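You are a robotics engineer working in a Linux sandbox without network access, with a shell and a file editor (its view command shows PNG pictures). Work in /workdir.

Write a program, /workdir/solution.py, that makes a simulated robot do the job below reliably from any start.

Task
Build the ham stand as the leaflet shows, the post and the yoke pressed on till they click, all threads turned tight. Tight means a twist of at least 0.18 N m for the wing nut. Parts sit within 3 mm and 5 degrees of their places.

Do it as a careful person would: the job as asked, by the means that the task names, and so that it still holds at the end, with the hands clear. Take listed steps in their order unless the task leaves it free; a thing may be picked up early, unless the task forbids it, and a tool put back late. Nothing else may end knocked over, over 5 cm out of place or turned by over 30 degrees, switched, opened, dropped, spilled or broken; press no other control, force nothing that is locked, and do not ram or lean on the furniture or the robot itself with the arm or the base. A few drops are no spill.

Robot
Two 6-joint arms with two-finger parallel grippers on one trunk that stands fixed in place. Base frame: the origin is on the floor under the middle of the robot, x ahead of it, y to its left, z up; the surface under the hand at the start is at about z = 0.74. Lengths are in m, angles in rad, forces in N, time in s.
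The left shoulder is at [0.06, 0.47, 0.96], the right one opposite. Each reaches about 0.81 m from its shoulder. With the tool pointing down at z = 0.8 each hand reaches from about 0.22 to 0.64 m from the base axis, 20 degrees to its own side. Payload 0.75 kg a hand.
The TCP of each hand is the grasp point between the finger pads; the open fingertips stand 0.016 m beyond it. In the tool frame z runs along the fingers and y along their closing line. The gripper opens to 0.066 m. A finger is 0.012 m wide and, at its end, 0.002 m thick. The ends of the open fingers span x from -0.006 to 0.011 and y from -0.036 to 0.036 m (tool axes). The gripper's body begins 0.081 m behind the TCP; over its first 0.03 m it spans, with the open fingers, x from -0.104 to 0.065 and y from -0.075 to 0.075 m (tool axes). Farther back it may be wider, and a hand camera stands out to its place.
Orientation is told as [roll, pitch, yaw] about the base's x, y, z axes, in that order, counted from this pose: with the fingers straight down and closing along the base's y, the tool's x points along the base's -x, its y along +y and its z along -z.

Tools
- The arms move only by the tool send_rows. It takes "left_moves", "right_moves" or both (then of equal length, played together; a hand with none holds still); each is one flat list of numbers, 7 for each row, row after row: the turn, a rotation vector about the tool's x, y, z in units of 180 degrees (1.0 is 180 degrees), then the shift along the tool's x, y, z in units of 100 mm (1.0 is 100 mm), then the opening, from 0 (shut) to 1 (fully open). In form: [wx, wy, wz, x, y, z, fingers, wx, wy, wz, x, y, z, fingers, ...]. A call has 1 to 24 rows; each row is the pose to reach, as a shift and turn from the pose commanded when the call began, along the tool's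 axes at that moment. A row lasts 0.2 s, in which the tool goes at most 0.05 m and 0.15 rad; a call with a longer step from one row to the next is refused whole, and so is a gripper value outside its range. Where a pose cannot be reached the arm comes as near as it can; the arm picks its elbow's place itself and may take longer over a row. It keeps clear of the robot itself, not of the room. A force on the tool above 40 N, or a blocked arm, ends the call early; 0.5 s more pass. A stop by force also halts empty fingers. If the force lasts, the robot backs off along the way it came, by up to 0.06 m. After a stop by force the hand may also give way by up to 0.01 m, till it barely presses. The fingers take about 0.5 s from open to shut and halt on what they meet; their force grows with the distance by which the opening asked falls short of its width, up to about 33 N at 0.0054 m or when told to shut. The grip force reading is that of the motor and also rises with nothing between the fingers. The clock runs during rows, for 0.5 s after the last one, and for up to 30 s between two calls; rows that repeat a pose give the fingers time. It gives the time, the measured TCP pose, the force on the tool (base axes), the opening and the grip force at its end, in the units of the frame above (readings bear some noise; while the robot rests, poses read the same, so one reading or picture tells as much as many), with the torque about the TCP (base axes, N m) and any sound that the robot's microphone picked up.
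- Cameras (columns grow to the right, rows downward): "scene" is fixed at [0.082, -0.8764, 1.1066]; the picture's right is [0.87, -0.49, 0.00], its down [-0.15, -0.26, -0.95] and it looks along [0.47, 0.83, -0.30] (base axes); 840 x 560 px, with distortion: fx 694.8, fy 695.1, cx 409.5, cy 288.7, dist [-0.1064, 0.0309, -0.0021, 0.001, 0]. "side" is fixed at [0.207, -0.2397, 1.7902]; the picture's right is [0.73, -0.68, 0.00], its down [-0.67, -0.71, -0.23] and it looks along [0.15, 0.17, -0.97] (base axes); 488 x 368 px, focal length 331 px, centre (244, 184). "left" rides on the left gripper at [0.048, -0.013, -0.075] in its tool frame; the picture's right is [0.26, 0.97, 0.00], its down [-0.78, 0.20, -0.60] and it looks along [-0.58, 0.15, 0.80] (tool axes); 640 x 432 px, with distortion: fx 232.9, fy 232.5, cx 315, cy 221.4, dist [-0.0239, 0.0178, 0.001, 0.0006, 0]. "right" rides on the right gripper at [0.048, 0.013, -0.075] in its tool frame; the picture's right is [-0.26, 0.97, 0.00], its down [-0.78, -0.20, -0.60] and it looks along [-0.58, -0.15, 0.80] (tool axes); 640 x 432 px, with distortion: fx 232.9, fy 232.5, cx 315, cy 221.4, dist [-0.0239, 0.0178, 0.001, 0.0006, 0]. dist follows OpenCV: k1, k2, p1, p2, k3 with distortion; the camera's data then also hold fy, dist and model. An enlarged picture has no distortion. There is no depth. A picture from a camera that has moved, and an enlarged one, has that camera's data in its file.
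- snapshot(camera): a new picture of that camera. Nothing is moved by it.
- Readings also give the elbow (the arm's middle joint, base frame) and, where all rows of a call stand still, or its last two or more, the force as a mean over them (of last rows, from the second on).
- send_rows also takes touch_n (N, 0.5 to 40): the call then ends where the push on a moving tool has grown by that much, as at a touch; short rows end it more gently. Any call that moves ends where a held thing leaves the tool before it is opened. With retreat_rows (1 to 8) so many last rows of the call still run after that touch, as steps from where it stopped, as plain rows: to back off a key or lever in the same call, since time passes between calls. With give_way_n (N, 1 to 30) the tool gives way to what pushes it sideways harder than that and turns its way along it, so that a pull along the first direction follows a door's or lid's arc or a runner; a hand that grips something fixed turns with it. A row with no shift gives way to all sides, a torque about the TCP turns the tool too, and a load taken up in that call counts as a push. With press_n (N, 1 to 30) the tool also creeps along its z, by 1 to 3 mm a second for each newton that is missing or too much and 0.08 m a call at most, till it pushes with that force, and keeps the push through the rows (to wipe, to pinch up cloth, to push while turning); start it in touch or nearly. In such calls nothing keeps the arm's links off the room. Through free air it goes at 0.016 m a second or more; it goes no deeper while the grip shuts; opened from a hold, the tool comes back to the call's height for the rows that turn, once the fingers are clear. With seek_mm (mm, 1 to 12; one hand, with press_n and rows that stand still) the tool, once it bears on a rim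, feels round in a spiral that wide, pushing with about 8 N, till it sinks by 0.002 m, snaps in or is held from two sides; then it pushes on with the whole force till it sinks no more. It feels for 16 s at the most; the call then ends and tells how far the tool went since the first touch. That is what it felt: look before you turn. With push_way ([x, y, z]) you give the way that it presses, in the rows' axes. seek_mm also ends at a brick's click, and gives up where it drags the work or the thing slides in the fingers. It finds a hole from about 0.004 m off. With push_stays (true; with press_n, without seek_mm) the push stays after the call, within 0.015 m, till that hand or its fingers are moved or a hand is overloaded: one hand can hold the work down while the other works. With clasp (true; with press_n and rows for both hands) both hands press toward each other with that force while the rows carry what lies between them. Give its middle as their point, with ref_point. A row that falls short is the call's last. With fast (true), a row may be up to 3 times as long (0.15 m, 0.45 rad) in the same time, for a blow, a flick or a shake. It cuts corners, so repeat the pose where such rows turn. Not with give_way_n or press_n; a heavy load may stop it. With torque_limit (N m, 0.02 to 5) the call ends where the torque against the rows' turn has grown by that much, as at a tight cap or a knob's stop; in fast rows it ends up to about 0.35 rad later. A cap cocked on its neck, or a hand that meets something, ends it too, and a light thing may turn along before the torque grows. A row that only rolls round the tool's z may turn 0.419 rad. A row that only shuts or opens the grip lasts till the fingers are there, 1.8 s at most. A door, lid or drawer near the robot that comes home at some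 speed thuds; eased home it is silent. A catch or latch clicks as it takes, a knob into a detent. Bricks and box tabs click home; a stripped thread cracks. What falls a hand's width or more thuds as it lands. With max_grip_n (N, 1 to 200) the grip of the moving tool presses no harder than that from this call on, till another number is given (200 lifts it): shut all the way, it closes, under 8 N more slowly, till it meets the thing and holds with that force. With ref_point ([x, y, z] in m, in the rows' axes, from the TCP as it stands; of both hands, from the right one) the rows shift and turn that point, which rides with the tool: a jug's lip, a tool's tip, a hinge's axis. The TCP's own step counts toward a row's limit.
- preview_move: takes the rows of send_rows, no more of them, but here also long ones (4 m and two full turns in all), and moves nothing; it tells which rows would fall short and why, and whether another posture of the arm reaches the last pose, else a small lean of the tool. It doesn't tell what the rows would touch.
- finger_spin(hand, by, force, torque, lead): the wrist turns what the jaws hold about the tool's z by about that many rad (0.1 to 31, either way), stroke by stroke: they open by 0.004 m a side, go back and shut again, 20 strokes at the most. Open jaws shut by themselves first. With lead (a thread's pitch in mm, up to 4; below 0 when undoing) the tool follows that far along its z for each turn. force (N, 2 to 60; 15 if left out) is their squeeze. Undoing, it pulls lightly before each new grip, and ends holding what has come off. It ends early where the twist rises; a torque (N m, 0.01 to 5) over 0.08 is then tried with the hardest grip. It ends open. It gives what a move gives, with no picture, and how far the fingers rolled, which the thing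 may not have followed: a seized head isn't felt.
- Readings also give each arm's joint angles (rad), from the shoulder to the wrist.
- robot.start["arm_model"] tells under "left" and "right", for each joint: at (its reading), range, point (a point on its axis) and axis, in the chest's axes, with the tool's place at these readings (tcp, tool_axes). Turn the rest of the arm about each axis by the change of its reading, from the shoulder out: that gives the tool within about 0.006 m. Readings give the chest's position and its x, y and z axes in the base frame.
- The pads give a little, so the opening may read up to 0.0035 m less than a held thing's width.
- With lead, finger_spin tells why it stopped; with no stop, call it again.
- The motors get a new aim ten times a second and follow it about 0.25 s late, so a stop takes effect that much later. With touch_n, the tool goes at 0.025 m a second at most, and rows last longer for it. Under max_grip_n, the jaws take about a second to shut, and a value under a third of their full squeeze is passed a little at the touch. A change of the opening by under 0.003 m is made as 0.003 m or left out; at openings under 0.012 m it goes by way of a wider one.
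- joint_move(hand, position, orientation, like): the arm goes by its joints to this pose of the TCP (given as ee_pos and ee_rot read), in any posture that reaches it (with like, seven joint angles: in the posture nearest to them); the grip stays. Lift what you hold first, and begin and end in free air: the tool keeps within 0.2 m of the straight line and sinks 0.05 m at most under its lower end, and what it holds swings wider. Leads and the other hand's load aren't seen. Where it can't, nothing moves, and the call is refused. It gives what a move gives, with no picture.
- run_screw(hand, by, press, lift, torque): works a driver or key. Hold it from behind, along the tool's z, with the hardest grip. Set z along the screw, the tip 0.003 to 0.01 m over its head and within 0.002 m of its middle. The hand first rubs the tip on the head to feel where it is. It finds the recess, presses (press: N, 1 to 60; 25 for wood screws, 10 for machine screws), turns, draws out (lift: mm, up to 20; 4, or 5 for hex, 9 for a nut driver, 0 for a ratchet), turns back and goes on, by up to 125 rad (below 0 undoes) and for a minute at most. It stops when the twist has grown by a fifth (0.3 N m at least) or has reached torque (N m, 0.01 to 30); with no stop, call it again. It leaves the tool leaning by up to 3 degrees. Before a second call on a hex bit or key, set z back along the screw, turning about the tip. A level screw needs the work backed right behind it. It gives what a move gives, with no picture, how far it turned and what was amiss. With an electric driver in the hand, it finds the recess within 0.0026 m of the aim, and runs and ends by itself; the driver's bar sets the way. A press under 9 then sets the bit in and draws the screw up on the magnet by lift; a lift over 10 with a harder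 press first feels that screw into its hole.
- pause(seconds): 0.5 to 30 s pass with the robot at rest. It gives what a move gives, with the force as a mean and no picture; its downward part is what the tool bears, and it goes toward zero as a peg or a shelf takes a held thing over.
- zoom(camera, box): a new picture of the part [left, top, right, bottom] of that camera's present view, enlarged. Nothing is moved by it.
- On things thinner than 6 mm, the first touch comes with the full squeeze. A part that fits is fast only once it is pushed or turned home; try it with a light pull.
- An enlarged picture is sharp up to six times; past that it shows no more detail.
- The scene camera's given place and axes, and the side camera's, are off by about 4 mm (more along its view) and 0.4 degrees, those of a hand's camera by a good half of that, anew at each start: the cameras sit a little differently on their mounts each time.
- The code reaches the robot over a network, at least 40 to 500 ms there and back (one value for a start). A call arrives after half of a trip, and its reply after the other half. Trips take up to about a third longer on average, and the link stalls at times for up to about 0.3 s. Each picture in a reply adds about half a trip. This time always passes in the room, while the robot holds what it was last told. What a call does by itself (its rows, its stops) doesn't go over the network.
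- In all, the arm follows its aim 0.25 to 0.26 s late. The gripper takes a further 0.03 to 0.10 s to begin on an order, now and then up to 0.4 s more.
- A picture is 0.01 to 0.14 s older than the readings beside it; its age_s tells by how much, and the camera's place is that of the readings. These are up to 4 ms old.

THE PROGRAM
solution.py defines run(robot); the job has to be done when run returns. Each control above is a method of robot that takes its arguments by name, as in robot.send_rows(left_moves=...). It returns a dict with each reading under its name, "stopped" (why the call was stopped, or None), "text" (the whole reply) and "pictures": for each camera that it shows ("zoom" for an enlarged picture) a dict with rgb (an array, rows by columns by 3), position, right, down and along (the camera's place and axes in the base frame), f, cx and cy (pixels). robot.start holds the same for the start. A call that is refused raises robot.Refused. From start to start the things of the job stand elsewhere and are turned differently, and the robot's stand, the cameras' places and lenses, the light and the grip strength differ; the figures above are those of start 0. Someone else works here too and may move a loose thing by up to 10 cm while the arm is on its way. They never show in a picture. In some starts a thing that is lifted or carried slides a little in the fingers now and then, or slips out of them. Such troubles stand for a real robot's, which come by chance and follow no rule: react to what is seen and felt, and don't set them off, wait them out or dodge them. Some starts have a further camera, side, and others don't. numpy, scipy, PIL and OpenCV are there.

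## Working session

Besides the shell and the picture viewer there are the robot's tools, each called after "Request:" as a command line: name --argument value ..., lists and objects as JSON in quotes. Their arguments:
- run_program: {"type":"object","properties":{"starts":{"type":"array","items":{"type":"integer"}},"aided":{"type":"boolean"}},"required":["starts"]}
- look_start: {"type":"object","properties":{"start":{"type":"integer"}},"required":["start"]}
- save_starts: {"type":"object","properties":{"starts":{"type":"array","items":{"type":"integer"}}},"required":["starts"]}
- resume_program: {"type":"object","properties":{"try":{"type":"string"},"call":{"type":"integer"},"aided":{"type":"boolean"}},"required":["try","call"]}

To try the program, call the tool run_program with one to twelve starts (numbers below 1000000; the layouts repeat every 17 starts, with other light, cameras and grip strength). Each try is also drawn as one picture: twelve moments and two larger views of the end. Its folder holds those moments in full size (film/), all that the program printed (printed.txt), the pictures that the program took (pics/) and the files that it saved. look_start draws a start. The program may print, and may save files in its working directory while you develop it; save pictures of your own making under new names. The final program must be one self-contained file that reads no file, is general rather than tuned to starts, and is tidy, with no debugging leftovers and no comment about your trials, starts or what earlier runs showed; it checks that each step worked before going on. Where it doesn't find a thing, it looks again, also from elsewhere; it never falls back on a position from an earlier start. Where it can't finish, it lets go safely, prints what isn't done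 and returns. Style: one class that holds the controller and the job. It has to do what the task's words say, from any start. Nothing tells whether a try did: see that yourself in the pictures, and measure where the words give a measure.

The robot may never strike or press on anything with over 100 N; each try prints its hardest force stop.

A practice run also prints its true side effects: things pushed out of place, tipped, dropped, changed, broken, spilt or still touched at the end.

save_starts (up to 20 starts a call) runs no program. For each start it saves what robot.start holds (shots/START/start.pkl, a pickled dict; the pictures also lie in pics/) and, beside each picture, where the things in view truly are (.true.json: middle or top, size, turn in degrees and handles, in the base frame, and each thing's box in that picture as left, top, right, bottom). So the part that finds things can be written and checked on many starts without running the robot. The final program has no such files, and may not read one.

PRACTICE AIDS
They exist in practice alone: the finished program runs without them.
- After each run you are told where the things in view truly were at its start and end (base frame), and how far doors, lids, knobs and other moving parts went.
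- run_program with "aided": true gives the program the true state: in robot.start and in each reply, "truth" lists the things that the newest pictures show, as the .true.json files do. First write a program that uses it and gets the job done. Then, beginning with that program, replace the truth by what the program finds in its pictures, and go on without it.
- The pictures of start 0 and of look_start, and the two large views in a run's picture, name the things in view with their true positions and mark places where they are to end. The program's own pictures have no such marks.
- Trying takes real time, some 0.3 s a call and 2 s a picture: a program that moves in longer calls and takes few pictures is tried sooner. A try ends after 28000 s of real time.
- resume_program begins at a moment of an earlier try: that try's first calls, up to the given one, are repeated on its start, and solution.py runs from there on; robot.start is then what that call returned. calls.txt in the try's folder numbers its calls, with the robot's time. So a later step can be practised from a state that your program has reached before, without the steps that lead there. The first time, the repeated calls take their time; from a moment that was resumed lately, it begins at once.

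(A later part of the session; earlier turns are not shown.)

```bash
cd /workdir; ls; ls runs | tail -5; wc -l src/*.py; cat dev/lg.sh; cat dev/wrap.py
```

```text
dev
pics
runs
shots
solution.py
src
start0
tab.py
014_start5
015_start7
016_start5
017_start5
018_start5
  453 src/a_geometry.py
  141 src/b_parts.py
  277 src/c_state.py
  110 src/d_motion.py
  233 src/e_plan.py
  188 src/f_handle.py
  113 src/g_job.py
 1515 total
#!/bin/bash
# usage: lg.sh run from to [regex to drop]
awk -v a=$2 -v b=$3 '{n=substr($1,2)+0} n>=a && n<=b' /workdir/runs/$1*/log.txt | grep -vE "] thing |] arm |blobs|guess|${4:-zzzz}" | sed -E 's/ r[0-9]+\]/]/; s/ +/ /g; s/\[ /[/g; s/-0\. /0 /g; s/np\.float64//g' | cut -c1-${5:-170}
"""dev wrapper: logs, overlays, checkpoints"""
import sys,time,pickle,glob,os,traceback,gzip
import main
from main import *
np.set_printoptions(linewidth=200,suppress=True,precision=2)
TRUE=dict(board='ham stand board',ring='glide ring',cradle='swivel cradle',post='wooden post',brace='wooden brace',yoke='hoof yoke',bar='clamp bar',nut='wing nut')
class Spy:
    def __init__(s,r): s.r=r; s.start=r.start; s.Refused=r.Refused; s.n=0; s.log=None
    def __getattr__(s,k):
        f=getattr(s.r,k)
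        def g(**a):
            r=f(**a); s.n+=1; s.last=r
            if r.get('stopped') or r.get('sound') or 'click' in r.get('text',''): s.log('  !!',k,r.get('stopped'),r.get('sound'),r['text'][:300].replace('\n',' '))
            return r
        return g
class Dev(HamStand):
    def __init__(s,robot,run=None,call=None):
        s.f=open('log.txt','w',buffering=1); s.t0=time.time(); s.np_=0; s.view=None; s.reply=robot.start
        spy=Spy(robot); spy.log=s.log
        if run:
            s.robot=spy; spy.n=call; s.__dict__.update(undump(glob.glob(f'/workdir/runs/{run}*/state{call:03d}.pkl')[0])); s.view=None
            for t in s.things: t.__dict__.setdefault('sought',False)
            for a in s.arms: a.__dict__.setdefault('leg',None)
        else: super().__init__(spy)
        ff=main.fit_edges
        def fe(view,model,guess,cov,screens):
            r=ff(view,model,guess,cov,screens)
            if r: r.guess=guess; r.cov=cov
            s.fits.append((model,r,screens,guess)); return r
        main.fit_edges=fe; s.fits=[]
    def log(s,*a): print('[%d %.0fs r%.0f]'%(s.robot.n,s.reply['clock'],time.time()-s.t0),*a,file=s.f)
    def flush(s):
        v=s.view
        if v is not None:
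            im=((v.rgb[...,::-1]/255.)**.7*255).astype(np.uint8).copy()
            for pix,col in v.marks:
                for u in pix: cv2.circle(im,tuple(np.rint(u*16).astype(int)),11,col,-1,cv2.LINE_AA,4)
            cv2.putText(im,'%d %s %s'%(v.id,v.camera.name,' '.join(v.notes)),(3,14),0,.45,(0,0,0),3); cv2.putText(im,'%d %s %s'%(v.id,v.camera.name,' '.join(v.notes)),(3,14),0,.45,(0,255,255),1)
            cv2.imwrite('v%03d.jpg'%v.id,im,[1,88])
    def take(s,camera,points=None):
        v=super().take(camera,points); v.id=s.robot.n; v.marks=[]; v.notes=[]; s.view=v; s.flush()
        s.dump('snap%03d.pkl'%v.id,shot=Bag(rgb=v.rgb,f=v.f,centre=v.centre,T=v.T,camera=camera)); return v
    def mark(s,view,model,T,screens,col,note):
        view.marks.append((edge_points(view,model,T,screens,4).pixels,col)); view.notes.append(note); s.view=view; s.flush()
    def update(s,A,fit):
        C=A@s.P@A.T; g=fit.pull; H=fit.information
        try: s.m2=g@np.linalg.lstsq(H+H@C@H,g,rcond=1e-12)[0]
        except Exception: s.m2=-1
        s.used=fit; super().update(A,fit)
    def measure(s,view,thing):
        s.fits=[]; s.used=None; r=super().measure(view,thing)
        if r is not None:
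            f=s.used or s.fits[0][1]; d=offset(f.guess,f.T); d[:3]=apply(f.T,thing.model.centre)-apply(f.guess,thing.model.centre)
            s.log('   v%d %s %s'%(view.id,view.camera.name,thing.name),' '.join('%.2f'%x[1].score for x in s.fits if x[1]),'n',f.count,'d',(d*np.r_[[1e3]*3,[57.3]*3]).round(1),'m2 %.0f'%s.m2 if s.used else 'REJ','MOVED' if len(s.fits)>1 and s.used is s.fits[1][1] else '')
            s.mark(view,thing.model,s.pose(thing),s.screens(view,thing),(255,0,255) if s.used else (0,0,255),'%s %.2f'%(thing.name,r))
        return r
    def measure_fingers(s,arm):
        s.fits=[]; T=arm.camera.T.copy(); super().measure_fingers(arm)
        s.log('fingers',[f[1] and '%.2f'%f[1].score for f in s.fits],offset(T,arm.camera.T)*1e3)
        s.mark(s.view,s.fits[-1][0],s.pose(arm.tool),[],(255,0,255),'fingers')
    def try_guess(s,view,thing,T):
        f=super().try_guess(view,thing,T); s.log('   guess v%d'%view.id,thing.name,T[:2,3],f and '%.2f %d'%(f.score,f.count)); return f
    def blobs_like(s,view,thing):
        b=super().blobs_like(view,thing); s.log('  blobs v%d'%view.id,thing.name,[(round(float(m[0][0]),2),m[0][1][:2,3].round(2).tolist()) for m in b]); return b
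    def follow(s,*paths,**k):
        super().follow(*paths,**k)
        for arm,p in paths: s.log('  follow',arm.name,'miss',((arm.q-p[-1])*1e3).round(1),'mm',((tool_of(arm.q)-tool_of(p[-1]))[:3,3]*1e3).round(1),'F',s.reply[arm.name+'_force'])
    def send(s,tracks,**k):
        q0=[a.q for a,_ in tracks]; c0=[a.command for a,_ in tracks]; r=super().send(tracks,**k)
        with open('moves.pkl','ab') as f:
            for (a,rows),q,c in zip(tracks,q0,c0): pickle.dump(dict(n=s.robot.n,arm=a.name,q0=q,c0=c,rows=np.array(rows),q=a.q,load=s.load_of(a),F=s.reply[a.name+'_force'],M=s.reply[a.name+'_ft_torque'],caller=sys._getframe(1).f_code.co_name,free=sys._getframe(1).f_locals.get('free')),f)
        return r
    def report(s):
        for t in s.things:
            T=s.pose(t); s.log('thing',t.name,t.found,(apply(T,t.model.centre)*1e3).round(1),'yaw %.1f'%np.degrees(np.arctan2(T[1,0],T[0,0])),'tilt %.1f'%np.degrees(tilt(T)))
        for a in s.arms: s.log('arm',a.name,np.degrees(a.errors[:12]),'base',offset(a.shoulder,a.parent.T)*1e3,'tool',offset(np.eye(4),a.tool.T)*1e3)
    def dump(s,name,**more):
        d={k:v for k,v in s.__dict__.items() if k not in('robot','f','t0','view','fits','used','args','shot','error')}; d.update(more); d['reply']={k:v for k,v in s.reply.items() if k!='pictures'}
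        names={id(t.model):t.name for t in s.things}; names.update({id(c.lens.rgb):'none' for c in s.cameras.values()}); names.update({id(c.lens.channels):'none' for c in s.cameras.values()})
        names.update({id(x):k for k,x in enumerate(SEATS)})
        class Pk(pickle.Pickler):
            def persistent_id(p,o): return names.get(id(o))
        with gzip.open(name,'wb',1) as f: Pk(f).dump(d)
    def save(s,tag='',**more):
        s.dump('state%03d.pkl'%s.robot.n,**more); s.log('SAVED',tag)
MODELS={}
def undump(name):
    class Up(pickle.Unpickler):
        def persistent_load(p,k):
            if isinstance(k,int): return SEATS[k]
            if k!='none' and k not in MODELS: MODELS[k]=edge_model(*SHAPES[k])
            return MODELS.get(k)
    return Up(gzip.open(name,'rb')).load()
def snap(run,k,cls=HamStand):
    """state and view as they were when picture k was taken"""
    s=cls.__new__(cls); s.__dict__.update(undump(glob.glob(f'/workdir/runs/{run}*/snap{k:03d}.pkl')[0])); w=s.shot
    v=view_of(dict(rgb=w.rgb,f=w.f,cx=w.centre[0]+.5,cy=w.centre[1]+.5,position=w.T[:3,3],right=w.T[:3,0],down=w.T[:3,1],along=w.T[:3,2])); v.camera=w.camera; v.colours=None
    return s,v
def paint(v,items,up=1):
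    im=cv2.resize(((v.rgb[...,::-1]/255.)**.7*255).astype(np.uint8),None,fx=up,fy=up,interpolation=cv2.INTER_CUBIC)
    for m,T,sc in items:
        for u in edge_points(v,m,T,sc,3).pixels: cv2.circle(im,tuple(np.rint(((u+.5)*up-.5)*16).astype(int)),10,(255,0,255),-1,cv2.LINE_AA,4)
    return im
def _trace(name,fmt):
    def f(s,*a,**k):
        s.log('>',name,fmt(s,*a,**k)); s.dump('state%03d.pkl'%s.robot.n,args=a); return getattr(HamStand,name)(s,*a,**k)
    setattr(Dev,name,f)
def _leg(l): return '%s g%d legs %d last %d'%(l.arm.name,l.index[1],l.legs,l.last)+' goal %s'%l.goal[:3,3].round(3)
_trace('pick',lambda s,t,l:t.name+' '+_leg(l)+' lean %.0f'%np.degrees(tilt(s.pose(t)@l.hold)))
_trace('set_down',lambda s,t,l:t.name)
_trace('insert',lambda s,t,seat,l:t.name+' lean %.0f'%np.degrees(tilt(l.goal@l.hold)))
_trace('slide',lambda s,p:'%s -> %s'%(apply(p[0],MORTISE*MM).round(3),apply(p[-1],MORTISE*MM).round(3)))
def _wrap(name,fmt):
    def f(s,*a,**k):
        r=getattr(HamStand,name)(s,*a,**k); s.log('  ',name,fmt(s,r,*a,**k)); return r
    setattr(Dev,name,f)
U=np.r_[[1e3]*3,[57.3]*3]
_wrap('set_fingers',lambda s,r,a,g:'%s ask %.1f gap %.1f F %.1f'%(a.name,g*1e3,a.gap*1e3,s.reply[a.name+'_grip_force']))
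_wrap('off_seat',lambda s,r,*a:(r*U).round(1))
_wrap('push',lambda s,r,a,T,f,*b,**k:'%s N: left %s F %s'%(f,(offset(T,s.pose(a.tool))*U).round(1),s.reply[a.name+'_force']))
def _trim(s,arm,T,point,tol):
    e=lambda:(carry_over(shift(s.pose(arm.tool)[:3,3]),point)@offset(s.pose(arm.tool),T)*U).round(1); a=e(); q=arm.q
    r=HamStand.trim(s,arm,T,point,tol); s.log('   trim',a,'->',*((e(),((arm.q-q)*1e3).round(0)) if r else ['ok'])); return r
Dev.trim=_trim
def _study(s,arm,seat):
    HamStand.study(s,arm,seat); t=arm.held; s.log('   doubt %.2f'%(1e3*s.doubt(t,s.carrier_of(seat),apply(s.pose(t),t.model.corners[:,2].min()*UP))))
Dev.study=_study

def _recover(s,trouble):
    s.log('TROUBLE',trouble); s.log('   at',[(x.name,x.lineno) for x in traceback.extract_tb(trouble.__traceback__) if 'main' in x.filename]); s.dump('state%03d.pkl'%s.robot.n,args=()); HamStand.recover(s,trouble)
Dev.recover=_recover
```

```bash
cd /workdir; cat src/a_geometry.py src/b_parts.py
```

```text
"""Builds the ham stand: ring, cradle, post, brace, yoke, bar and two wing nuts, in the leaflet's order.

The parts are found by their colour and outline and measured by fitting their edges in the pictures. One Kalman filter
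holds the poses of all parts and cameras together with the arms' errors, so every picture also calibrates the robot.
A planner picks arm and grasp for each part, with stops on the way where a part has to change hands or be stood up.
Lengths are in metres, except in the tables of shapes and grasps, which are in millimetres.
"""
import itertools
from types import SimpleNamespace

import cv2
import numpy as np
from numpy.linalg import inv, norm
from scipy import ndimage
from scipy.spatial import ConvexHull
from scipy.spatial.transform import Rotation

MM = 0.001
TABLE = 0.74
X, Y, Z = 0, 1, 2
UP = np.array([0.0, 0.0, 1.0])
Bag = type('Bag', (SimpleNamespace,), dict(__eq__=object.__eq__, __ne__=object.__ne__, __hash__=object.__hash__))


# ---------------------------------------------------------------- rigid frames (4 x 4, singly or stacked)

def shift(place):
    place = np.asarray(place, float)
    T = np.tile(np.eye(4), place.shape[:-1] + (1, 1))
    T[..., :3, 3] = place
    return T


def turn(axis, angle):
    T = shift(np.zeros(np.shape(angle) + (3,)))
    i, j = (axis + 1) % 3, (axis + 2) % 3
    T[..., i, i] = T[..., j, j] = np.cos(angle)
    T[..., j, i] = np.sin(angle)
    T[..., i, j] = -np.sin(angle)
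    return T


def frame(place, axes):
    T = shift(place)
    T[..., :3, :3] = axes
    return T


def apply(T, points):
    return np.asarray(points) @ np.swapaxes(T[..., :3, :3], -1, -2) + (T[:, None, :3, 3] if T.ndim > 2 else T[:3, 3])


def nudge(T, step):
    """T, shifted and turned about its own origin by a six-vector."""
    return frame(T[:3, 3] + step[:3], Rotation.from_rotvec(step[3:]).as_matrix() @ T[:3, :3])


def offset(A, B):
    """The six-vector that nudges A to B."""
    return np.r_[B[:3, 3] - A[:3, 3], Rotation.from_matrix(B[:3, :3] @ A[:3, :3].T).as_rotvec()]


def carry_over(T, point):
    """Maps a small motion of the frame T, in its own axes, to the motion of a point riding with it."""
    A = np.kron(np.eye(2), T[:3, :3])
    A[:3, 3:] = np.cross(T[:3, :3].T, point - T[:3, 3]).T
    return A


def spread(lengths, degrees):
    """Standard deviations of a pose, from millimetres and degrees."""
    return np.r_[np.broadcast_to(lengths, 3) * MM, np.radians(np.broadcast_to(degrees, 3))]


def raised(T, height):
    return shift(height * UP) @ T


def backed(T, distance):
    return T @ shift(-distance * UP)


def tilt(T):
    return np.arccos(np.clip(abs(T[..., 2, 2]), 0, 1))


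# ---------------------------------------------------------------- the arms

SIDES = {'left': 1, 'right': -1}
DOWN = turn(Y, np.pi)
LINKS = [((0, 0, 0), Z), ((0, 0, 0), Y), ((0.0595, 0, 0.3), Y), ((0, 0, 0.3), Z), ((0, 0, 0), Y), ((0, 0, 0), Z)]
WRIST_TO_TOOL = 0.1997
FULL_OPENING = 0.066
LOWEST = np.array([-2.0, -1.2, 0.48, -2.5, 0.3, -2.9])
HIGHEST = np.array([2.0, 1.14, 2.7, 2.5, 2.1, 2.9])
STIFFNESS = np.array([43, 265, 227, 78, 37, 11.5])
SAG = np.array([0, 2.74, 3.2, 16, 10.5, 0]) * 1e-3
STICTION = np.array([4.2, 2.5, 7.5, 2, 2.2, 4.9]) * 1e-3
STICTION_UNDER_LOAD = np.array([0, 1.45, 0, 3, 4, 0]) * 1e-3
SCATTER = 0.002


def joint_frames(q):
    """The frames of the six joints and of the tool, from the shoulder."""
    frames = [np.eye(4)]
    for (reach, axis), angle in zip(LINKS, np.moveaxis(q, -1, 0)):
        frames.append(frames[-1] @ shift(reach) @ turn(axis, angle))
    return frames[1:] + [frames[-1] @ shift(WRIST_TO_TOOL * UP)]


def tool_of(q):
    return joint_frames(q)[-1]


def joints_for(T):
    """Joint angles, elbow up, for tool frames taken from the shoulder; not a number where they are out of reach."""
    wrist = T[..., :3, 3] - WRIST_TO_TOOL * T[..., :3, 2]
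    upper, fore = norm(LINKS[2][0]), LINKS[3][0][2]
    crank = np.arctan2(LINKS[2][0][0], LINKS[2][0][2])
    cosine = ((wrist ** 2).sum(-1) - upper ** 2 - fore ** 2) / (2 * upper * fore)
    bend = np.arccos(np.where(abs(cosine) <= 1, cosine, np.nan))
    swing = np.arctan2(wrist[..., 1], wrist[..., 0])
    slope = np.arctan2(norm(wrist[..., :2], axis=-1), wrist[..., 2])
    slope = slope - np.arctan2(fore * np.sin(bend), upper + fore * np.cos(bend))
    M = turn(Y, -slope - bend) @ turn(Z, -swing) @ T
    return np.stack([swing, slope - crank, bend + crank, np.arctan2(M[..., 1, 2], M[..., 0, 2]),
                     np.arccos(np.clip(M[..., 2, 2], -1, 1)), np.arctan2(M[..., 2, 1], -M[..., 2, 0])], -1)


def mechanics(q, load=0.0):
    """The tool's Jacobian and the joints' gravity torques."""
    frames = joint_frames(q)
    places = np.array([T[:3, 3] for T in frames])
    axes = np.array([T[:3, axis] for T, (_, axis) in zip(frames, LINKS)])
    torque = np.zeros(6)
    for last, near, far, share, mass in ((1, 1, 2, 0.5, 0.8), (2, 2, 3, 0.5, 0.7), (5, 5, 6, 0.4, 0.85),
                                         (5, 5, 6, 1, load)):
        centre = places[near] + share * (places[far] - places[near])
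        torque[:last + 1] -= 9.81 * mass * np.cross(axes, centre - places[:6])[:last + 1, 2]
    return np.r_[np.cross(axes, places[6] - places[:6]).T, axes.T], torque


def strain(q):
    """How awkward postures are; infinite outside the joints' ranges."""
    room = np.nan_to_num(np.minimum(q - LOWEST, HIGHEST - q), nan=-1)
    cost = (np.clip(1 - room / [0.3, 0.15, 0.4, 0.6, 0.4, 0.3], 0, 1) ** 2).sum(-1)
    return np.where((room > 0).all(-1), cost, np.inf)


# ---------------------------------------------------------------- shapes, as unions of convex solids

def block(*levels, x=0):
    """Corners of rectangles, given as (height, length, width)."""
    return np.array([(x + u * a / 2, v * b / 2, z) for z, a, b in levels
                     for u, v in ((-1, -1), (-1, 1), (1, 1), (1, -1))])


def lathe(*levels, x=0, y=0, corners=24):
    """Corners of circles, given as (height, diameter)."""
    angles = np.arange(corners) * 2 * np.pi / corners
    return np.array([(x + d / 2 * np.cos(a), y + d / 2 * np.sin(a), z) for z, d in levels for a in angles])


def prism(outline, thickness, axis):
    return np.concatenate([np.insert(np.array(outline, float), axis, s * thickness / 2, 1) for s in (-1, 1)])


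def box(*ranges):
    return np.array(list(itertools.product(*ranges)), float)


def both_sides(solids, axis):
    return [V * np.where(np.arange(3) == axis, s, 1) for s in (-1, 1) for V in solids]


def yoke_solids():
    angles = np.linspace(0, np.pi / 2, 7)
    trough = np.c_[27 * np.sin(angles), 50 - 27 * np.cos(angles)]
    outside = [[(0, 0), (15, 0)], [(15, 0), (30, 0)], [(30, 0)], [(30, 0), (56, 24)], [(56, 24)], [(56, 24), (56, 50)]]
    half = [prism(np.r_[trough[k:k + 2], outside[k]], 32, X) for k in range(6)]
    return both_sides(half + [lathe((50, 7.9), (71.2, 7.9), (72.2, 5.9), y=42, corners=20)], Y)


def finger_solids(gap):
    blade = np.r_[box((-1.3, 8.6), (0.37, 2.1), (17.5,)), box((20.1,), (4.65, 23.6), (-36.6,)),
                  box((-22.8, 20.1), (5.8, 23.9), (-51.4,))]
    knuckle = lathe((4.5, 17), (25.4, 17), x=21, y=-50.6, corners=12)[:, [0, 2, 1]]
    return both_sides([V + [0, gap / MM / 2, 0] for V in (blade, knuckle, box((-22, 20), (5.8, 24.5), (-85, -51)))], Y)


PALM = [box((-24, 22), (-75, 75), (-96, -68)), box((-25, 36), (-45, 45), (-135, -92)),
        box((-28, 28), (-30, 30), (-225, -135)), box((38, 66), (-32, 32), (-94, -66)),
        prism([(-62, -137), (-30, -120), (-94, -86), (-107, -110)], 56, Y)]
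FOREARM = [box((-30, 30), (-30, 30), (-20, 320))]

# Solids, rims of holes (with the way they open), the radius of the edges and, for mirroring metal, how well they show.
SHAPES = {
    'board': ([block((-24.2, 380, 160), (0, 380, 160)), lathe((0, 9.9), (22.2, 9.9), (23.2, 7.9), x=-90)],
              [(block((0, 19.1, 39.1), x=140), 1), (block((0, 35.1, 19.2), x=94.6), 1)], 0.5),
    'ring': ([lathe((0, 42), (8.5, 42), corners=48)], [(lathe((8.5, 11.1)), 1), (lathe((0, 11.1)), -1)], 0.5),
    'cradle': ([lathe((0, 38.4), (13.9, 38.4), corners=32), block((13.9, 42, 39.4), (16.7, 42, 37.4))]
               + both_sides([prism([(19.7, 13.9), (18.7, 16.7), (50.8, 39.2), (52.2, 36.9)], 42, X)], Y), [], 0, 0.85),
    'post': ([block((0, 28, 50), (140, 28, 50)), block((0, 18.2, 38.3), (-17.9, 18.2, 38.3), (-19.4, 15.2, 35.3)),
              block((140, 14, 24.2), (153.5, 14, 24.2), (155, 11, 21.2))], [], 1.5),
    'brace': ([prism([(28, 0), (28, 80.2), (14.1, 80.2), (-28, 14.1), (-28, 0)], 18, Y),
               block((0, 34.4, 18), (-17.7, 34.4, 18), (-19.2, 31.4, 15), x=-3)], [], 0.8),
    'yoke': (yoke_solids(), [(block((0, 14.3, 24.7)), -1)], 0.5),
    'bar': ([block((0, 26, 112), (14, 26, 112))],
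            [(lathe((z, 9.7), y=y), way) for y in (-42, 42) for z, way in ((14, 1), (0, -1))], 0.5),
    'nut': ([lathe((0, 20), (12.1, 20), corners=32)]
            + both_sides([prism([(9.8, 1.2), (19.7, 11), (19.7, 20.4), (17.5, 23), (11.6, 23), (6.6, 12.1)], 3.9, Y)], X),
            [(lathe((12.1, 9)), 1)], 0.5, 0.75),
}


def body_of(solids):
    """Corners and face planes of convex solids, in metres."""
    solids = [V * MM for V in solids]
    planes = [np.unique(ConvexHull(V).equations.round(7) + 0.0, axis=0) for V in solids]
    corners = np.concatenate(solids)
    centre = (corners.min(0) + corners.max(0)) / 2
    return Bag(solids=solids, planes=planes, corners=corners, centre=centre, radius=norm(corners - centre, axis=1).max())


def distance_to(body, points):
    """How far points lie outside a body; negative inside."""
    return np.min([(points @ E[:, :3].T + E[:, 3]).max(-1) for E in body.planes], 0)


def skin_of(solids, spacing):
    """Points all over the faces of solids, corners included, in metres."""
    points = []
    for V in solids:
        hull = ConvexHull(V)
        points.append(V[hull.vertices])
        for a, b, c in V[hull.simplices]:
            n = int(2 * max(norm(b - a), norm(c - a), norm(c - b)) / spacing) + 1
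            u, v = np.array([(i, j) for i in range(n + 1) for j in range(n + 1 - i)]).T / n
            points.append(a + np.outer(u, b - a) + np.outer(v, c - a))
    points = np.concatenate(points)
    return points[np.unique((points / spacing).round(), axis=0, return_index=True)[1]] * MM


def edge_model(solids, rims=(), fillet=0, clarity=1, spacing=0.6):
    """A body with points along its edges, each with its direction and the normals of the two faces that meet there."""
    model, edges = body_of(solids), []
    for V in model.solids:
        hull = ConvexHull(V)
        normals = hull.equations[:, :3]
        for face, (corners, neighbours) in enumerate(zip(hull.simplices, hull.neighbors)):
            edges += [(V[corners[k - 1]], V[corners[k - 2]], normals[face], normals[other])
                      for k, other in enumerate(neighbours) if other > face and normals[face] @ normals[other] < 0.99999]
    for loop, way in rims:
        edges += [(p * MM, q * MM, way * UP, way * UP) for p, q in zip(loop, np.roll(loop, 1, 0))]
    rows = []
    for p, q, a, b in edges:
        count = max(1, int(norm(q - p) / MM / spacing))
        rows += [(p + (q - p) * (k + 0.5) / count, (q - p) / count, a, b) for k in range(count)]
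    points, steps, a, b = np.swapaxes(rows, 0, 1)
    along, flatness = steps / norm(steps, axis=1)[:, None], (a * b).sum(1)
    angles = (np.arange(36)[:, None] + 0.37) * np.pi / 18
    around = points[:, None] + 0.1 * MM * (a[:, None] * np.cos(angles) + np.cross(along, a)[:, None] * np.sin(angles))
    filled = (distance_to(model, around) < 0).mean(1)
    rim, bare = flatness > 0.99999, filled < 0.54 - np.arccos(flatness.clip(-1, 1)) / (2 * np.pi)
    keep = rim | bare | ((abs(filled - 0.5) > 0.06) & (filled < 0.94))
    model.points, model.steps, model.a, model.b = points[keep], steps[keep], a[keep], b[keep]
    model.clarity, model.crease = clarity, (rim | ~bare | (flatness < 0.9))[keep]
    model.fillet = (bare & ~rim)[keep] * fillet * MM
    return model


# ---------------------------------------------------------------- pictures

def view_of(picture):
    """A picture without distortion, with the colour channels that edges are sought in."""
    rgb, f, cx, cy = picture['rgb'], picture['f'], picture['cx'], picture['cy']
    if 'dist' in picture:
        lens, plain = (np.array([[f, 0, cx], [0, fy, cy], [0, 0, 1]]) for fy in (picture['fy'], f))
        maps = cv2.initUndistortRectifyMap(lens, np.array(picture['dist']), None, plain, rgb.shape[1::-1], cv2.CV_32FC1)
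        rgb = cv2.remap(rgb, *maps, cv2.INTER_CUBIC, borderMode=cv2.BORDER_REPLICATE)
    smooth = cv2.GaussianBlur(rgb.astype(np.float32), (0, 0), 0.7)
    channels = smooth @ np.float32([[0.33, 2, 0.5], [0.33, -2, 0.5], [0.33, 0, -1]])
    axes = Rotation.from_matrix(np.array([picture['right'], picture['down'], picture['along']]).T).as_matrix()
    return Bag(rgb=rgb, channels=channels, f=f, centre=np.array([cx, cy]) - 0.5, size=np.array(rgb.shape[1::-1]),
               T=frame(picture['position'], axes))


def project(view, points):
    local = (np.asarray(points) - view.T[:3, 3]) @ view.T[:3, :3]
    return local[..., :2] / np.maximum(local[..., 2:], 0.003) * view.f + view.centre, local[..., 2]


def point_at(view, pixel, height):
    ray = view.T[:3, :3] @ np.r_[(pixel - view.centre) / view.f, 1]
    return view.T[:3, 3] + ray * (height - view.T[2, 3]) / min(ray[2], -1e-3)


def in_picture(view, pixels, depth, border=3):
    return (depth > 0.02) & (pixels > border).all(-1) & (pixels < view.size - 1 - border).all(-1)


def silhouette(view, body, T):
    mask = np.zeros(view.size[::-1], np.uint8)
    for V in body.solids:
        pixels, depth = project(view, apply(T, V))
        if depth.min() > 0.003:
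            cv2.fillConvexPoly(mask, cv2.convexHull((pixels * 8).round().astype(np.int32)), 1, shift=3)
    return mask


def hidden(body, eye, points, margin):
    """Which points the body, grown by a margin, hides from the eye; all in the body's frame."""
    rays, centre = points - eye, body.centre - eye
    nearest = rays * np.clip(rays @ centre / (rays ** 2).sum(1), 0, 1)[:, None]
    near = np.flatnonzero(norm(nearest - centre, axis=1) < body.radius + 2 * MM)
    out = np.zeros(len(points), bool)
    for E in body.planes if len(near) else ():
        rate = rays[near] @ E[:, :3].T + 1e-12
        crossing = (margin - E[:, :3] @ eye - E[:, 3]) / rate
        out[near] |= np.where(rate < 0, crossing, 0).max(1).clip(0) < np.where(rate > 0, crossing, 1).min(1).clip(max=1)
    return out


def edge_points(view, model, T, screens, spacing):
    """Visible points of a model's edges, some pixels apart, with their normals.

    J tells how they move along those with the pose, and then with the model's thickness and with its size.
    """
    eye = apply(inv(T), view.T[:3, 3])
    front_a, front_b = (((eye - model.points) * normal).sum(1) > 0 for normal in (model.a, model.b))
< truncated lines 331-342 >
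...hidden(body, apply(back, view.T[:3, 3]), apply(back @ T, model.points[k[keep]]), margin)]
    k, along = k[keep], steps[keep] / length[keep, None]
    middle = model.a[k] + model.b[k]
    out = np.cross(model.steps[k], eye - model.points[k])
    out = np.where(outline[k, None], out * np.sign((out * middle).sum(1))[:, None], middle)
    out /= norm(out, axis=1)[:, None] + 1e-15
    rounding = out - middle / ((middle ** 2).sum(1)[:, None] / 2).clip(0.5)
    points = apply(T, model.points[k] + model.fillet[k, None] * rounding)
    pixels, depth = project(view, points)
    normals = np.c_[-along[:, 1], along[:, 0]]
    rate = np.c_[normals * view.f, -((pixels - view.centre) * normals).sum(1)] / depth[:, None] @ view.T[:3, :3].T
    growth = [(rate @ T[:3, :3] * way).sum(1) for way in (out, (model.points[k] - model.centre) / model.radius)]
    return Bag(pixels=pixels, along=along, normals=normals, depth=depth, outline=outline[k],
               J=np.c_[rate, np.cross(points - T[:3, 3], rate), np.transpose(growth)])


def edges_across(view, points, reach):
    """Places and strengths of the picture's edges along the normals of the points."""
    steps = np.arange(-reach - 1, reach + 2)
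    lines = points.pixels[:, None] + points.normals[:, None] * steps[:, None]
    colour = np.mean([cv2.remap(view.channels, np.float32(lines + aside * points.along[:, None]), None, cv2.INTER_LINEAR,
                                borderMode=cv2.BORDER_REPLICATE) for aside in (-1.5, 0, 1.5)], 0)
    slope = norm(colour[:, 2:] - colour[:, :-2], axis=2)
    before, after = np.roll(slope, 1, 1), np.roll(slope, -1, 1)
    places = steps[1:-1] + np.clip(0.5 * (before - after) / np.minimum(before + after - 2 * slope, -1e-6), -0.5, 0.5)
    contrast = (slope / (cv2.blur(colour[:, 1:-1, 0], (7, 1)) + 25)) ** 2
    strength = np.where((slope > before) & (slope >= after), contrast / (contrast + 0.01), 0)
    strength[:, [0, -1]] = 0
    return places, strength


def coarse_step(view, points, covariance):
    """The likely step of a pose that brings most of its edge points onto edges, by an annealed random search."""
    random, root = np.random.default_rng(0), np.linalg.cholesky(covariance)
    A = points.J[:, :6] @ root
    reach = int(np.clip(3 * np.percentile(norm(A, axis=1), 90), 4, 80))
    strength = np.pad(edges_across(view, points, reach)[1], ((0, 0), (25, 25)))
    trials, width, scatter = np.r_[np.zeros((1, 6)), random.normal(size=(1500, 6))], max(1.2, reach / 10), 0.5
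    for _ in range(7):
        near = range(-int(2.5 * width), int(2.5 * width) + 1)
        reward = np.max([np.roll(strength, k, 1) * np.float32(np.exp(-0.5 * (k / width) ** 2)) for k in near], 0)
        index = np.clip(np.rint(trials @ A.T).astype(int) + reach + 25, 0, reward.shape[1] - 1)
        best = trials[np.argsort(0.003 * (trials ** 2).sum(1) - reward[np.arange(len(A)), index].mean(1))[:40]]
        jump = np.linalg.cholesky(inv(A.T @ A / len(A) / width ** 2 + np.eye(6) / scatter ** 2))
        trials = np.r_[best, np.repeat(best, 20, 0) + 0.6 * random.normal(size=(800, 6)) @ jump.T]
        width, scatter = max(1.2, 0.7 * width), 0.8 * scatter
    return root @ best[0]


def fit_edges(view, model, guess, covariance, screens):
    """Fits a model to the picture. Gives pose, score and what the edges tell of the pose, or None if too few show."""
    T, prior = guess, inv(covariance)
    for search in (covariance, 0.3 * covariance, 0.05 * covariance):
        points = edge_points(view, model, T, screens, 5)
        if len(points.J) < 10:
            return None
        if np.mean((points.J[:, :6] @ search * points.J[:, :6]).sum(1)) > 1.5:
            T = nudge(T, coarse_step(view, points, search))
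    for reach in (2.5, 2, 1.5, 1.2, 1.2):
        points = edge_points(view, model, T, screens, 3.5)
        J, K = points.J[:, :6], points.J[:, 6:]
        if len(J) < 14:
            return None
        places, strength = edges_across(view, points, int(2 * reach) + 2)
        best = np.arange(len(J)), (strength * np.exp(-0.5 * (places / reach) ** 2)).argmax(1)
        miss, strength = places[best], strength[best]
        noise = (0.4 ** 2 + (0.15 * MM * view.f / points.depth) ** 2) * max(1, len(J) / 25)
        left = miss
        for _ in range(4):
            weight = strength / (1 + (2 * left / reach) ** 2) ** 2 / noise
            growth = np.linalg.solve(K.T * weight @ K + np.eye(2) / (0.2 * MM) ** 2, K.T * weight)
            gather = J.T * weight - J.T * weight @ K @ growth
            step = np.linalg.solve(gather @ J + prior, gather @ miss - prior @ offset(guess, T))
            left = miss - J @ step - K @ (growth @ (miss - J @ step))
        pull = gather @ (miss + J @ offset(guess, T))
        T = nudge(T, step)
    score = np.average(strength * np.exp(-0.5 * left ** 2), weights=np.where(points.outline, 1, 0.5))
    return Bag(T=T, score=score / model.clarity, count=len(J), information=gather @ J, pull=pull)


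def colours_of(view):
    """Masks of the table, of wood, of dark wood and of colourless things, by their tone against the table's."""
    logs = np.log(cv2.GaussianBlur(view.rgb.astype(np.float32), (0, 0), 0.7) + 4)
    tone = np.dstack([logs.mean(2), logs[..., 0] - logs[..., 1], logs[..., 1] - logs[..., 2]])
    green = (tone[..., 1] < -0.04) & (tone[..., 2] > 0.06) & (tone[..., 0] > 3.5)
    light, red, yellow = np.moveaxis(tone - (np.median(tone[green], 0) if green.any() else 0), 2, 0)
    wood = red > 0.28
    table = (red < 0.085) & (red > -0.12) & (yellow > -0.09) & (light > -1.2)
    return dict(table=table, wood=wood, dark=wood & (light + 2 * yellow < -0.15), plain=~table & ~wood)


def outline_matches(view, body, rests, place, blob, known):
    """Resting poses near a place, best first, rated by how well their outline covers a blob; 'known' pixels count."""
    scale = min(1.0, 28 * project(view, place)[1] / (view.f * body.radius))
    origin = project(view, place)[0] - 64 / scale
    window = Bag(T=view.T, f=view.f * scale, centre=(view.centre - origin) * scale, size=np.array([128, 128]))
    warp = np.c_[np.eye(2), -origin] * scale
    blob, known = (cv2.warpAffine(np.float32(mask), warp, (128, 128)) for mask in (blob, known))
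    blob, known, matches = np.pad(blob, 16), np.pad(known, 16), []
    for rest, period in rests:
        for yaw in np.radians(np.arange(0, period, 10)):
            T = turn(Z, yaw) @ rest
            T[:2, 3] += place[:2] - apply(T, body.centre)[:2]
            for _ in range(2):
                mask = np.float32(silhouette(window, body, T))
                shared, seen = (cv2.matchTemplate(image, mask, cv2.TM_CCORR) for image in (blob, known))
                rating = 2 * shared / (seen + blob.sum() + 0.15 * (mask.sum() - seen) + 1)
                best = np.unravel_index(rating.argmax(), rating.shape)
                centre = apply(T, body.centre)
                T = shift(point_at(window, project(window, centre)[0] + best[::-1] - 16, centre[2]) - centre) @ T
            matches.append((rating[best], T))
    return sorted(matches, key=lambda match: -match[0])


# ---------------------------------------------------------------- the parts and how they can be held

BOARD_TOP = TABLE + 26.3 * MM
PIN, MORTISE = np.array([-90.0, 0, 0]), np.array([140.0, 0, 0])
UPRIGHT, X_UP, Y_UP, Y_DOWN = np.eye(4), turn(Y, -np.pi / 2), turn(X, np.pi / 2), turn(X, -np.pi / 2)
ALONG_Y, ALONG_X, ALL_ROUND = (turn(Z, np.radians(a)) for a in ([0, 180], [90, 270], np.arange(0, 360, 15)))
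FINGERTIP = 17.5
PALM_BODY, FOREARM_BODY = body_of(PALM), body_of(FOREARM)
FINGER_SKIN, PALM_SKIN, FOREARM_SKIN = skin_of(finger_solids(0), 7), skin_of(PALM, 18), skin_of(FOREARM, 40)
HAND_SKIN = np.r_[FINGER_SKIN, PALM_SKIN]
HAND_SPREAD = np.r_[np.sign(FINGER_SKIN) * [0, 0.5, 0], 0 * PALM_SKIN]
HAND_MARGIN = 0.7 * MM + 0.06 * (FINGERTIP * MM - HAND_SKIN[:, 2]).clip(0, 0.15)


def hand_points(gaps):
    return HAND_SKIN + HAND_SPREAD * np.asarray(gaps)[..., None, None]


def resting(kind, *turns):
    """Poses of a part on a level face at height nought, each with the degrees after which its outline repeats."""
    corners = np.concatenate(SHAPES[kind][0]) * MM
    return [(raised(R, -apply(R, corners)[:, 2].min()), period) for R, period in turns]


def grasps_at(point, closings, width, leans, best=None, cost=0.0, inset=5.0, aside=3.7, low=False, play=22):
    """Grasps of a point, leaning about the closing line; leans above nought put the camera on top.

    'best' is the lean for seating the part, if the grasp serves for that. The point lies 'inset' behind the
    fingertips; with 'low' it gives the height of their lowest corner instead.
    """
    grasps = []
    for R, lean in itertools.product(closings, leans):
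        angle = np.radians(lean)
        centre = np.add(point, low * inset * (abs(np.cos(angle)) + abs(np.sin(angle))) * UP)
        T = shift(centre * MM) @ R @ DOWN @ turn(Y, angle) @ shift(np.array([-aside, 0, inset - FINGERTIP]) * MM)
        grasps.append(Bag(T=T, width=width * MM, opening=min(FULL_OPENING, (width + play) * MM), cost=cost,
                          seating=np.inf if best is None else ((lean - best) / 45) ** 2))
    return grasps


def usable(grasps, solids, margin=2 * MM):
    """Those grasps, as arrays, at which the hand gets to the part and touches it with the fingertips only."""
    body, kept = body_of(solids), []
    for g in grasps:
        tests = [(backed(g.T, back), g.opening, margin) for back in (0, 0.015, 0.035)] + [(g.T, g.width, -1.2 * MM)]
        for T, gap, least in tests:
            points = apply(T, hand_points(gap))
            points = points[norm(points - body.centre, axis=1) < body.radius + margin]
            if len(points) and distance_to(body, points).min() < least:
                break
        else:
            kept.append(g)
    return Bag(**{key: np.array([vars(g)[key] for g in kept]) for key in vars(kept[0])})


def part_of(kind, colour, area, mass, rests, grasps, symmetries=ALONG_Y, stands=()):
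    """Colour, area seen from above, mass, ways to lie, to be stood for a moment and to be held."""
    return Bag(colour=colour, area=area, mass=mass, rests=resting(kind, *rests), stands=resting(kind, *stands),
               symmetries=symmetries, grasps=usable(sum(grasps, []), SHAPES[kind][0]), skin=skin_of(SHAPES[kind][0], 9))


SLIGHT, ANY = range(-50, 41, 10), range(-140, 141, 10)
PARTS = {
    'board': Bag(colour='wood', area=60000, mass=0, rests=[(shift((BOARD_TOP - TABLE) * UP), 360)]),
    'ring': part_of('ring', 'plain', 1400, 0.02, [(UPRIGHT, 10)],
                    [grasps_at((0, 0, 1.8), ALONG_Y[:1], 42, SLIGHT, 0, low=True)], ALL_ROUND),
    'cradle': part_of('cradle', 'plain', 4400, 0.1, [(UPRIGHT, 180)],
                      [grasps_at((0, 0, 15.3), ALONG_X[:1], 42, SLIGHT, 0, inset=8)]),
    'post': part_of('post', 'dark', 8500, 0.17, [(X_UP, 360)],
                    [grasps_at((0, 0, z), ALONG_Y[:1], 50, ANY, None, cost, 7) for z, cost in ((70, 0.1), (45, 0.5))]
                    + [grasps_at((0, 0, z), ALONG_Y[:1], 50, range(55, 81, 5), 70, cost, 8)
                       for z, cost in ((60, 0.1), (75, 0), (90, 0.1), (110, 0.5))]),
    'brace': part_of('brace', 'dark', 4000, 0.06, [(Y_UP, 360), (Y_DOWN, 360)],
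                     [grasps_at((0, 0, 7), ALONG_X, 56, ANY)]
                     + [grasps_at((x, 0, z), ALONG_Y, 18, range(-50, 61, 10), 35, cost, 8)
                        for x, z, cost in ((2, 30, 0.1), (8, 45, 0), (14, 60, 0.2))], UPRIGHT[None], [(UPRIGHT, 360)]),
    'yoke': part_of('yoke', 'wood', 4000, 0.1, [(X_UP, 360), (UPRIGHT, 180)],
                    [grasps_at((0, y, 41), ALONG_Y[:1], 29.5, ANY, None, 0.3) for y in (-41.2, 41.2)]
                    + [grasps_at((0, y, 41), ALONG_Y[:1], 29.5, range(50, 76, 5), 62, 0.3) for y in (-41.2, 41.2)]
                    + [grasps_at((0, 0, 13), ALONG_X[:1], 32, SLIGHT, 0, 0, 7)]),
    'bar': part_of('bar', 'plain', 3000, 0.05, [(UPRIGHT, 180)],
                   [grasps_at((0, y, 2.5), ALONG_X[:1], 26, SLIGHT, 0, abs(y) / 40, low=True) for y in (-22, 0, 22)]),
    'nut': part_of('nut', 'plain', 500, 0.03, [(UPRIGHT, 180)],
                   [grasps_at((0, 0, 2.2), ALONG_Y[:1], 20, SLIGHT, None, 0.1, low=True),
                    grasps_at((0, 0, 2.2), ALONG_Y[:1], 20, [0], 0, aside=1, low=True)]),
}

# The board is slid by its pin and by the wall between its end and the outer mortise.
END_OF_BOARD = ([box(span, (-80, 80), (-26, 0)) for span in ((60, 130.5), (149.5, 190))]
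                + both_sides([box((130, 150), (19.5, 80), (-26, 0))], Y))
HANDLES = [usable(grasps_at(PIN + (0, 0, 6), ALL_ROUND, 9.9, SLIGHT, low=True), SHAPES['board'][0]),
           usable(sum((grasps_at((169.8, y, -11), ALONG_X, 40.5, range(-50, 51, 10), cost=abs(y) / 40, low=True, play=12)
                       for y in (-8, -4, 0, 4, 8)), []), END_OF_BOARD, 3 * MM)]


def seat_of(kind, carrier, place, depth, sideways=(0, 0, 0), clicks=False):
    return Bag(kind=kind, carrier=carrier, T=shift(np.multiply(place, MM)), depth=depth * MM,
               sideways=np.multiply(sideways, MM), clicks=clicks)


# The leaflet's steps: what goes where on which part, how far it slides on, and from which side it comes if not from above.
SEATS = [seat_of('ring', 'board', PIN, 23.2), seat_of('cradle', 'board', PIN + (0, 0, 8.5), 14.7),
         seat_of('post', 'board', MORTISE, 19.4, clicks=True), seat_of('brace', 'board', (97.6, 0, 0), 19.2, (-10, 0, 0)),
         seat_of('yoke', 'post', (0, 0, 140), 15, clicks=True), seat_of('bar', 'yoke', (0, 0, 50), 22.2),
         seat_of('nut', 'yoke', (0, -42, 64), 8.2), seat_of('nut', 'yoke', (0, 42, 64), 8.2)]


# ---------------------------------------------------------------- maps of the table

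MAP_CORNER, MAP_SIZE, CELL = np.array([0.1, -0.72]), np.array([400, 720]), 2 * MM
LEVELS = TABLE + np.array([0, 12, 24, 40, 65, 100, 150, 220]) * MM
VOXELS = np.stack(np.meshgrid(*(MAP_CORNER[k] + CELL * np.arange(0.5, MAP_SIZE[k], 2) for k in (X, Y)), LEVELS,
                              indexing='ij'), -1).astype(np.float32)


def cells_of(points):
    index = np.rint((points[..., :2] - MAP_CORNER) / CELL).astype(int).clip(0, MAP_SIZE - 1)
    return index[..., 0], index[..., 1]


def grown(heights, margin):
    return cv2.dilate(heights, cv2.getStructuringElement(cv2.MORPH_ELLIPSE, (2 * round(margin / CELL) + 1,) * 2))


def heights_of(*solids):
    """A map of the tops of convex solids on the table."""
    heights = np.full(MAP_SIZE, TABLE, np.float32)
    for V in sorted(solids, key=lambda V: V[:, 2].max()):
        cv2.fillConvexPoly(heights, cv2.convexHull(np.int32(np.c_[cells_of(V)[::-1]])), float(V[:, 2].max()))
    return heights


def solids_at(body, T):
    return [apply(T, V) for V in body.solids]


def between(A, B, count):
    """Frames on the straight way from A to B, without A."""
    return np.array([nudge(A, offset(A, B) * k / count) for k in range(1, count + 1)])
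```

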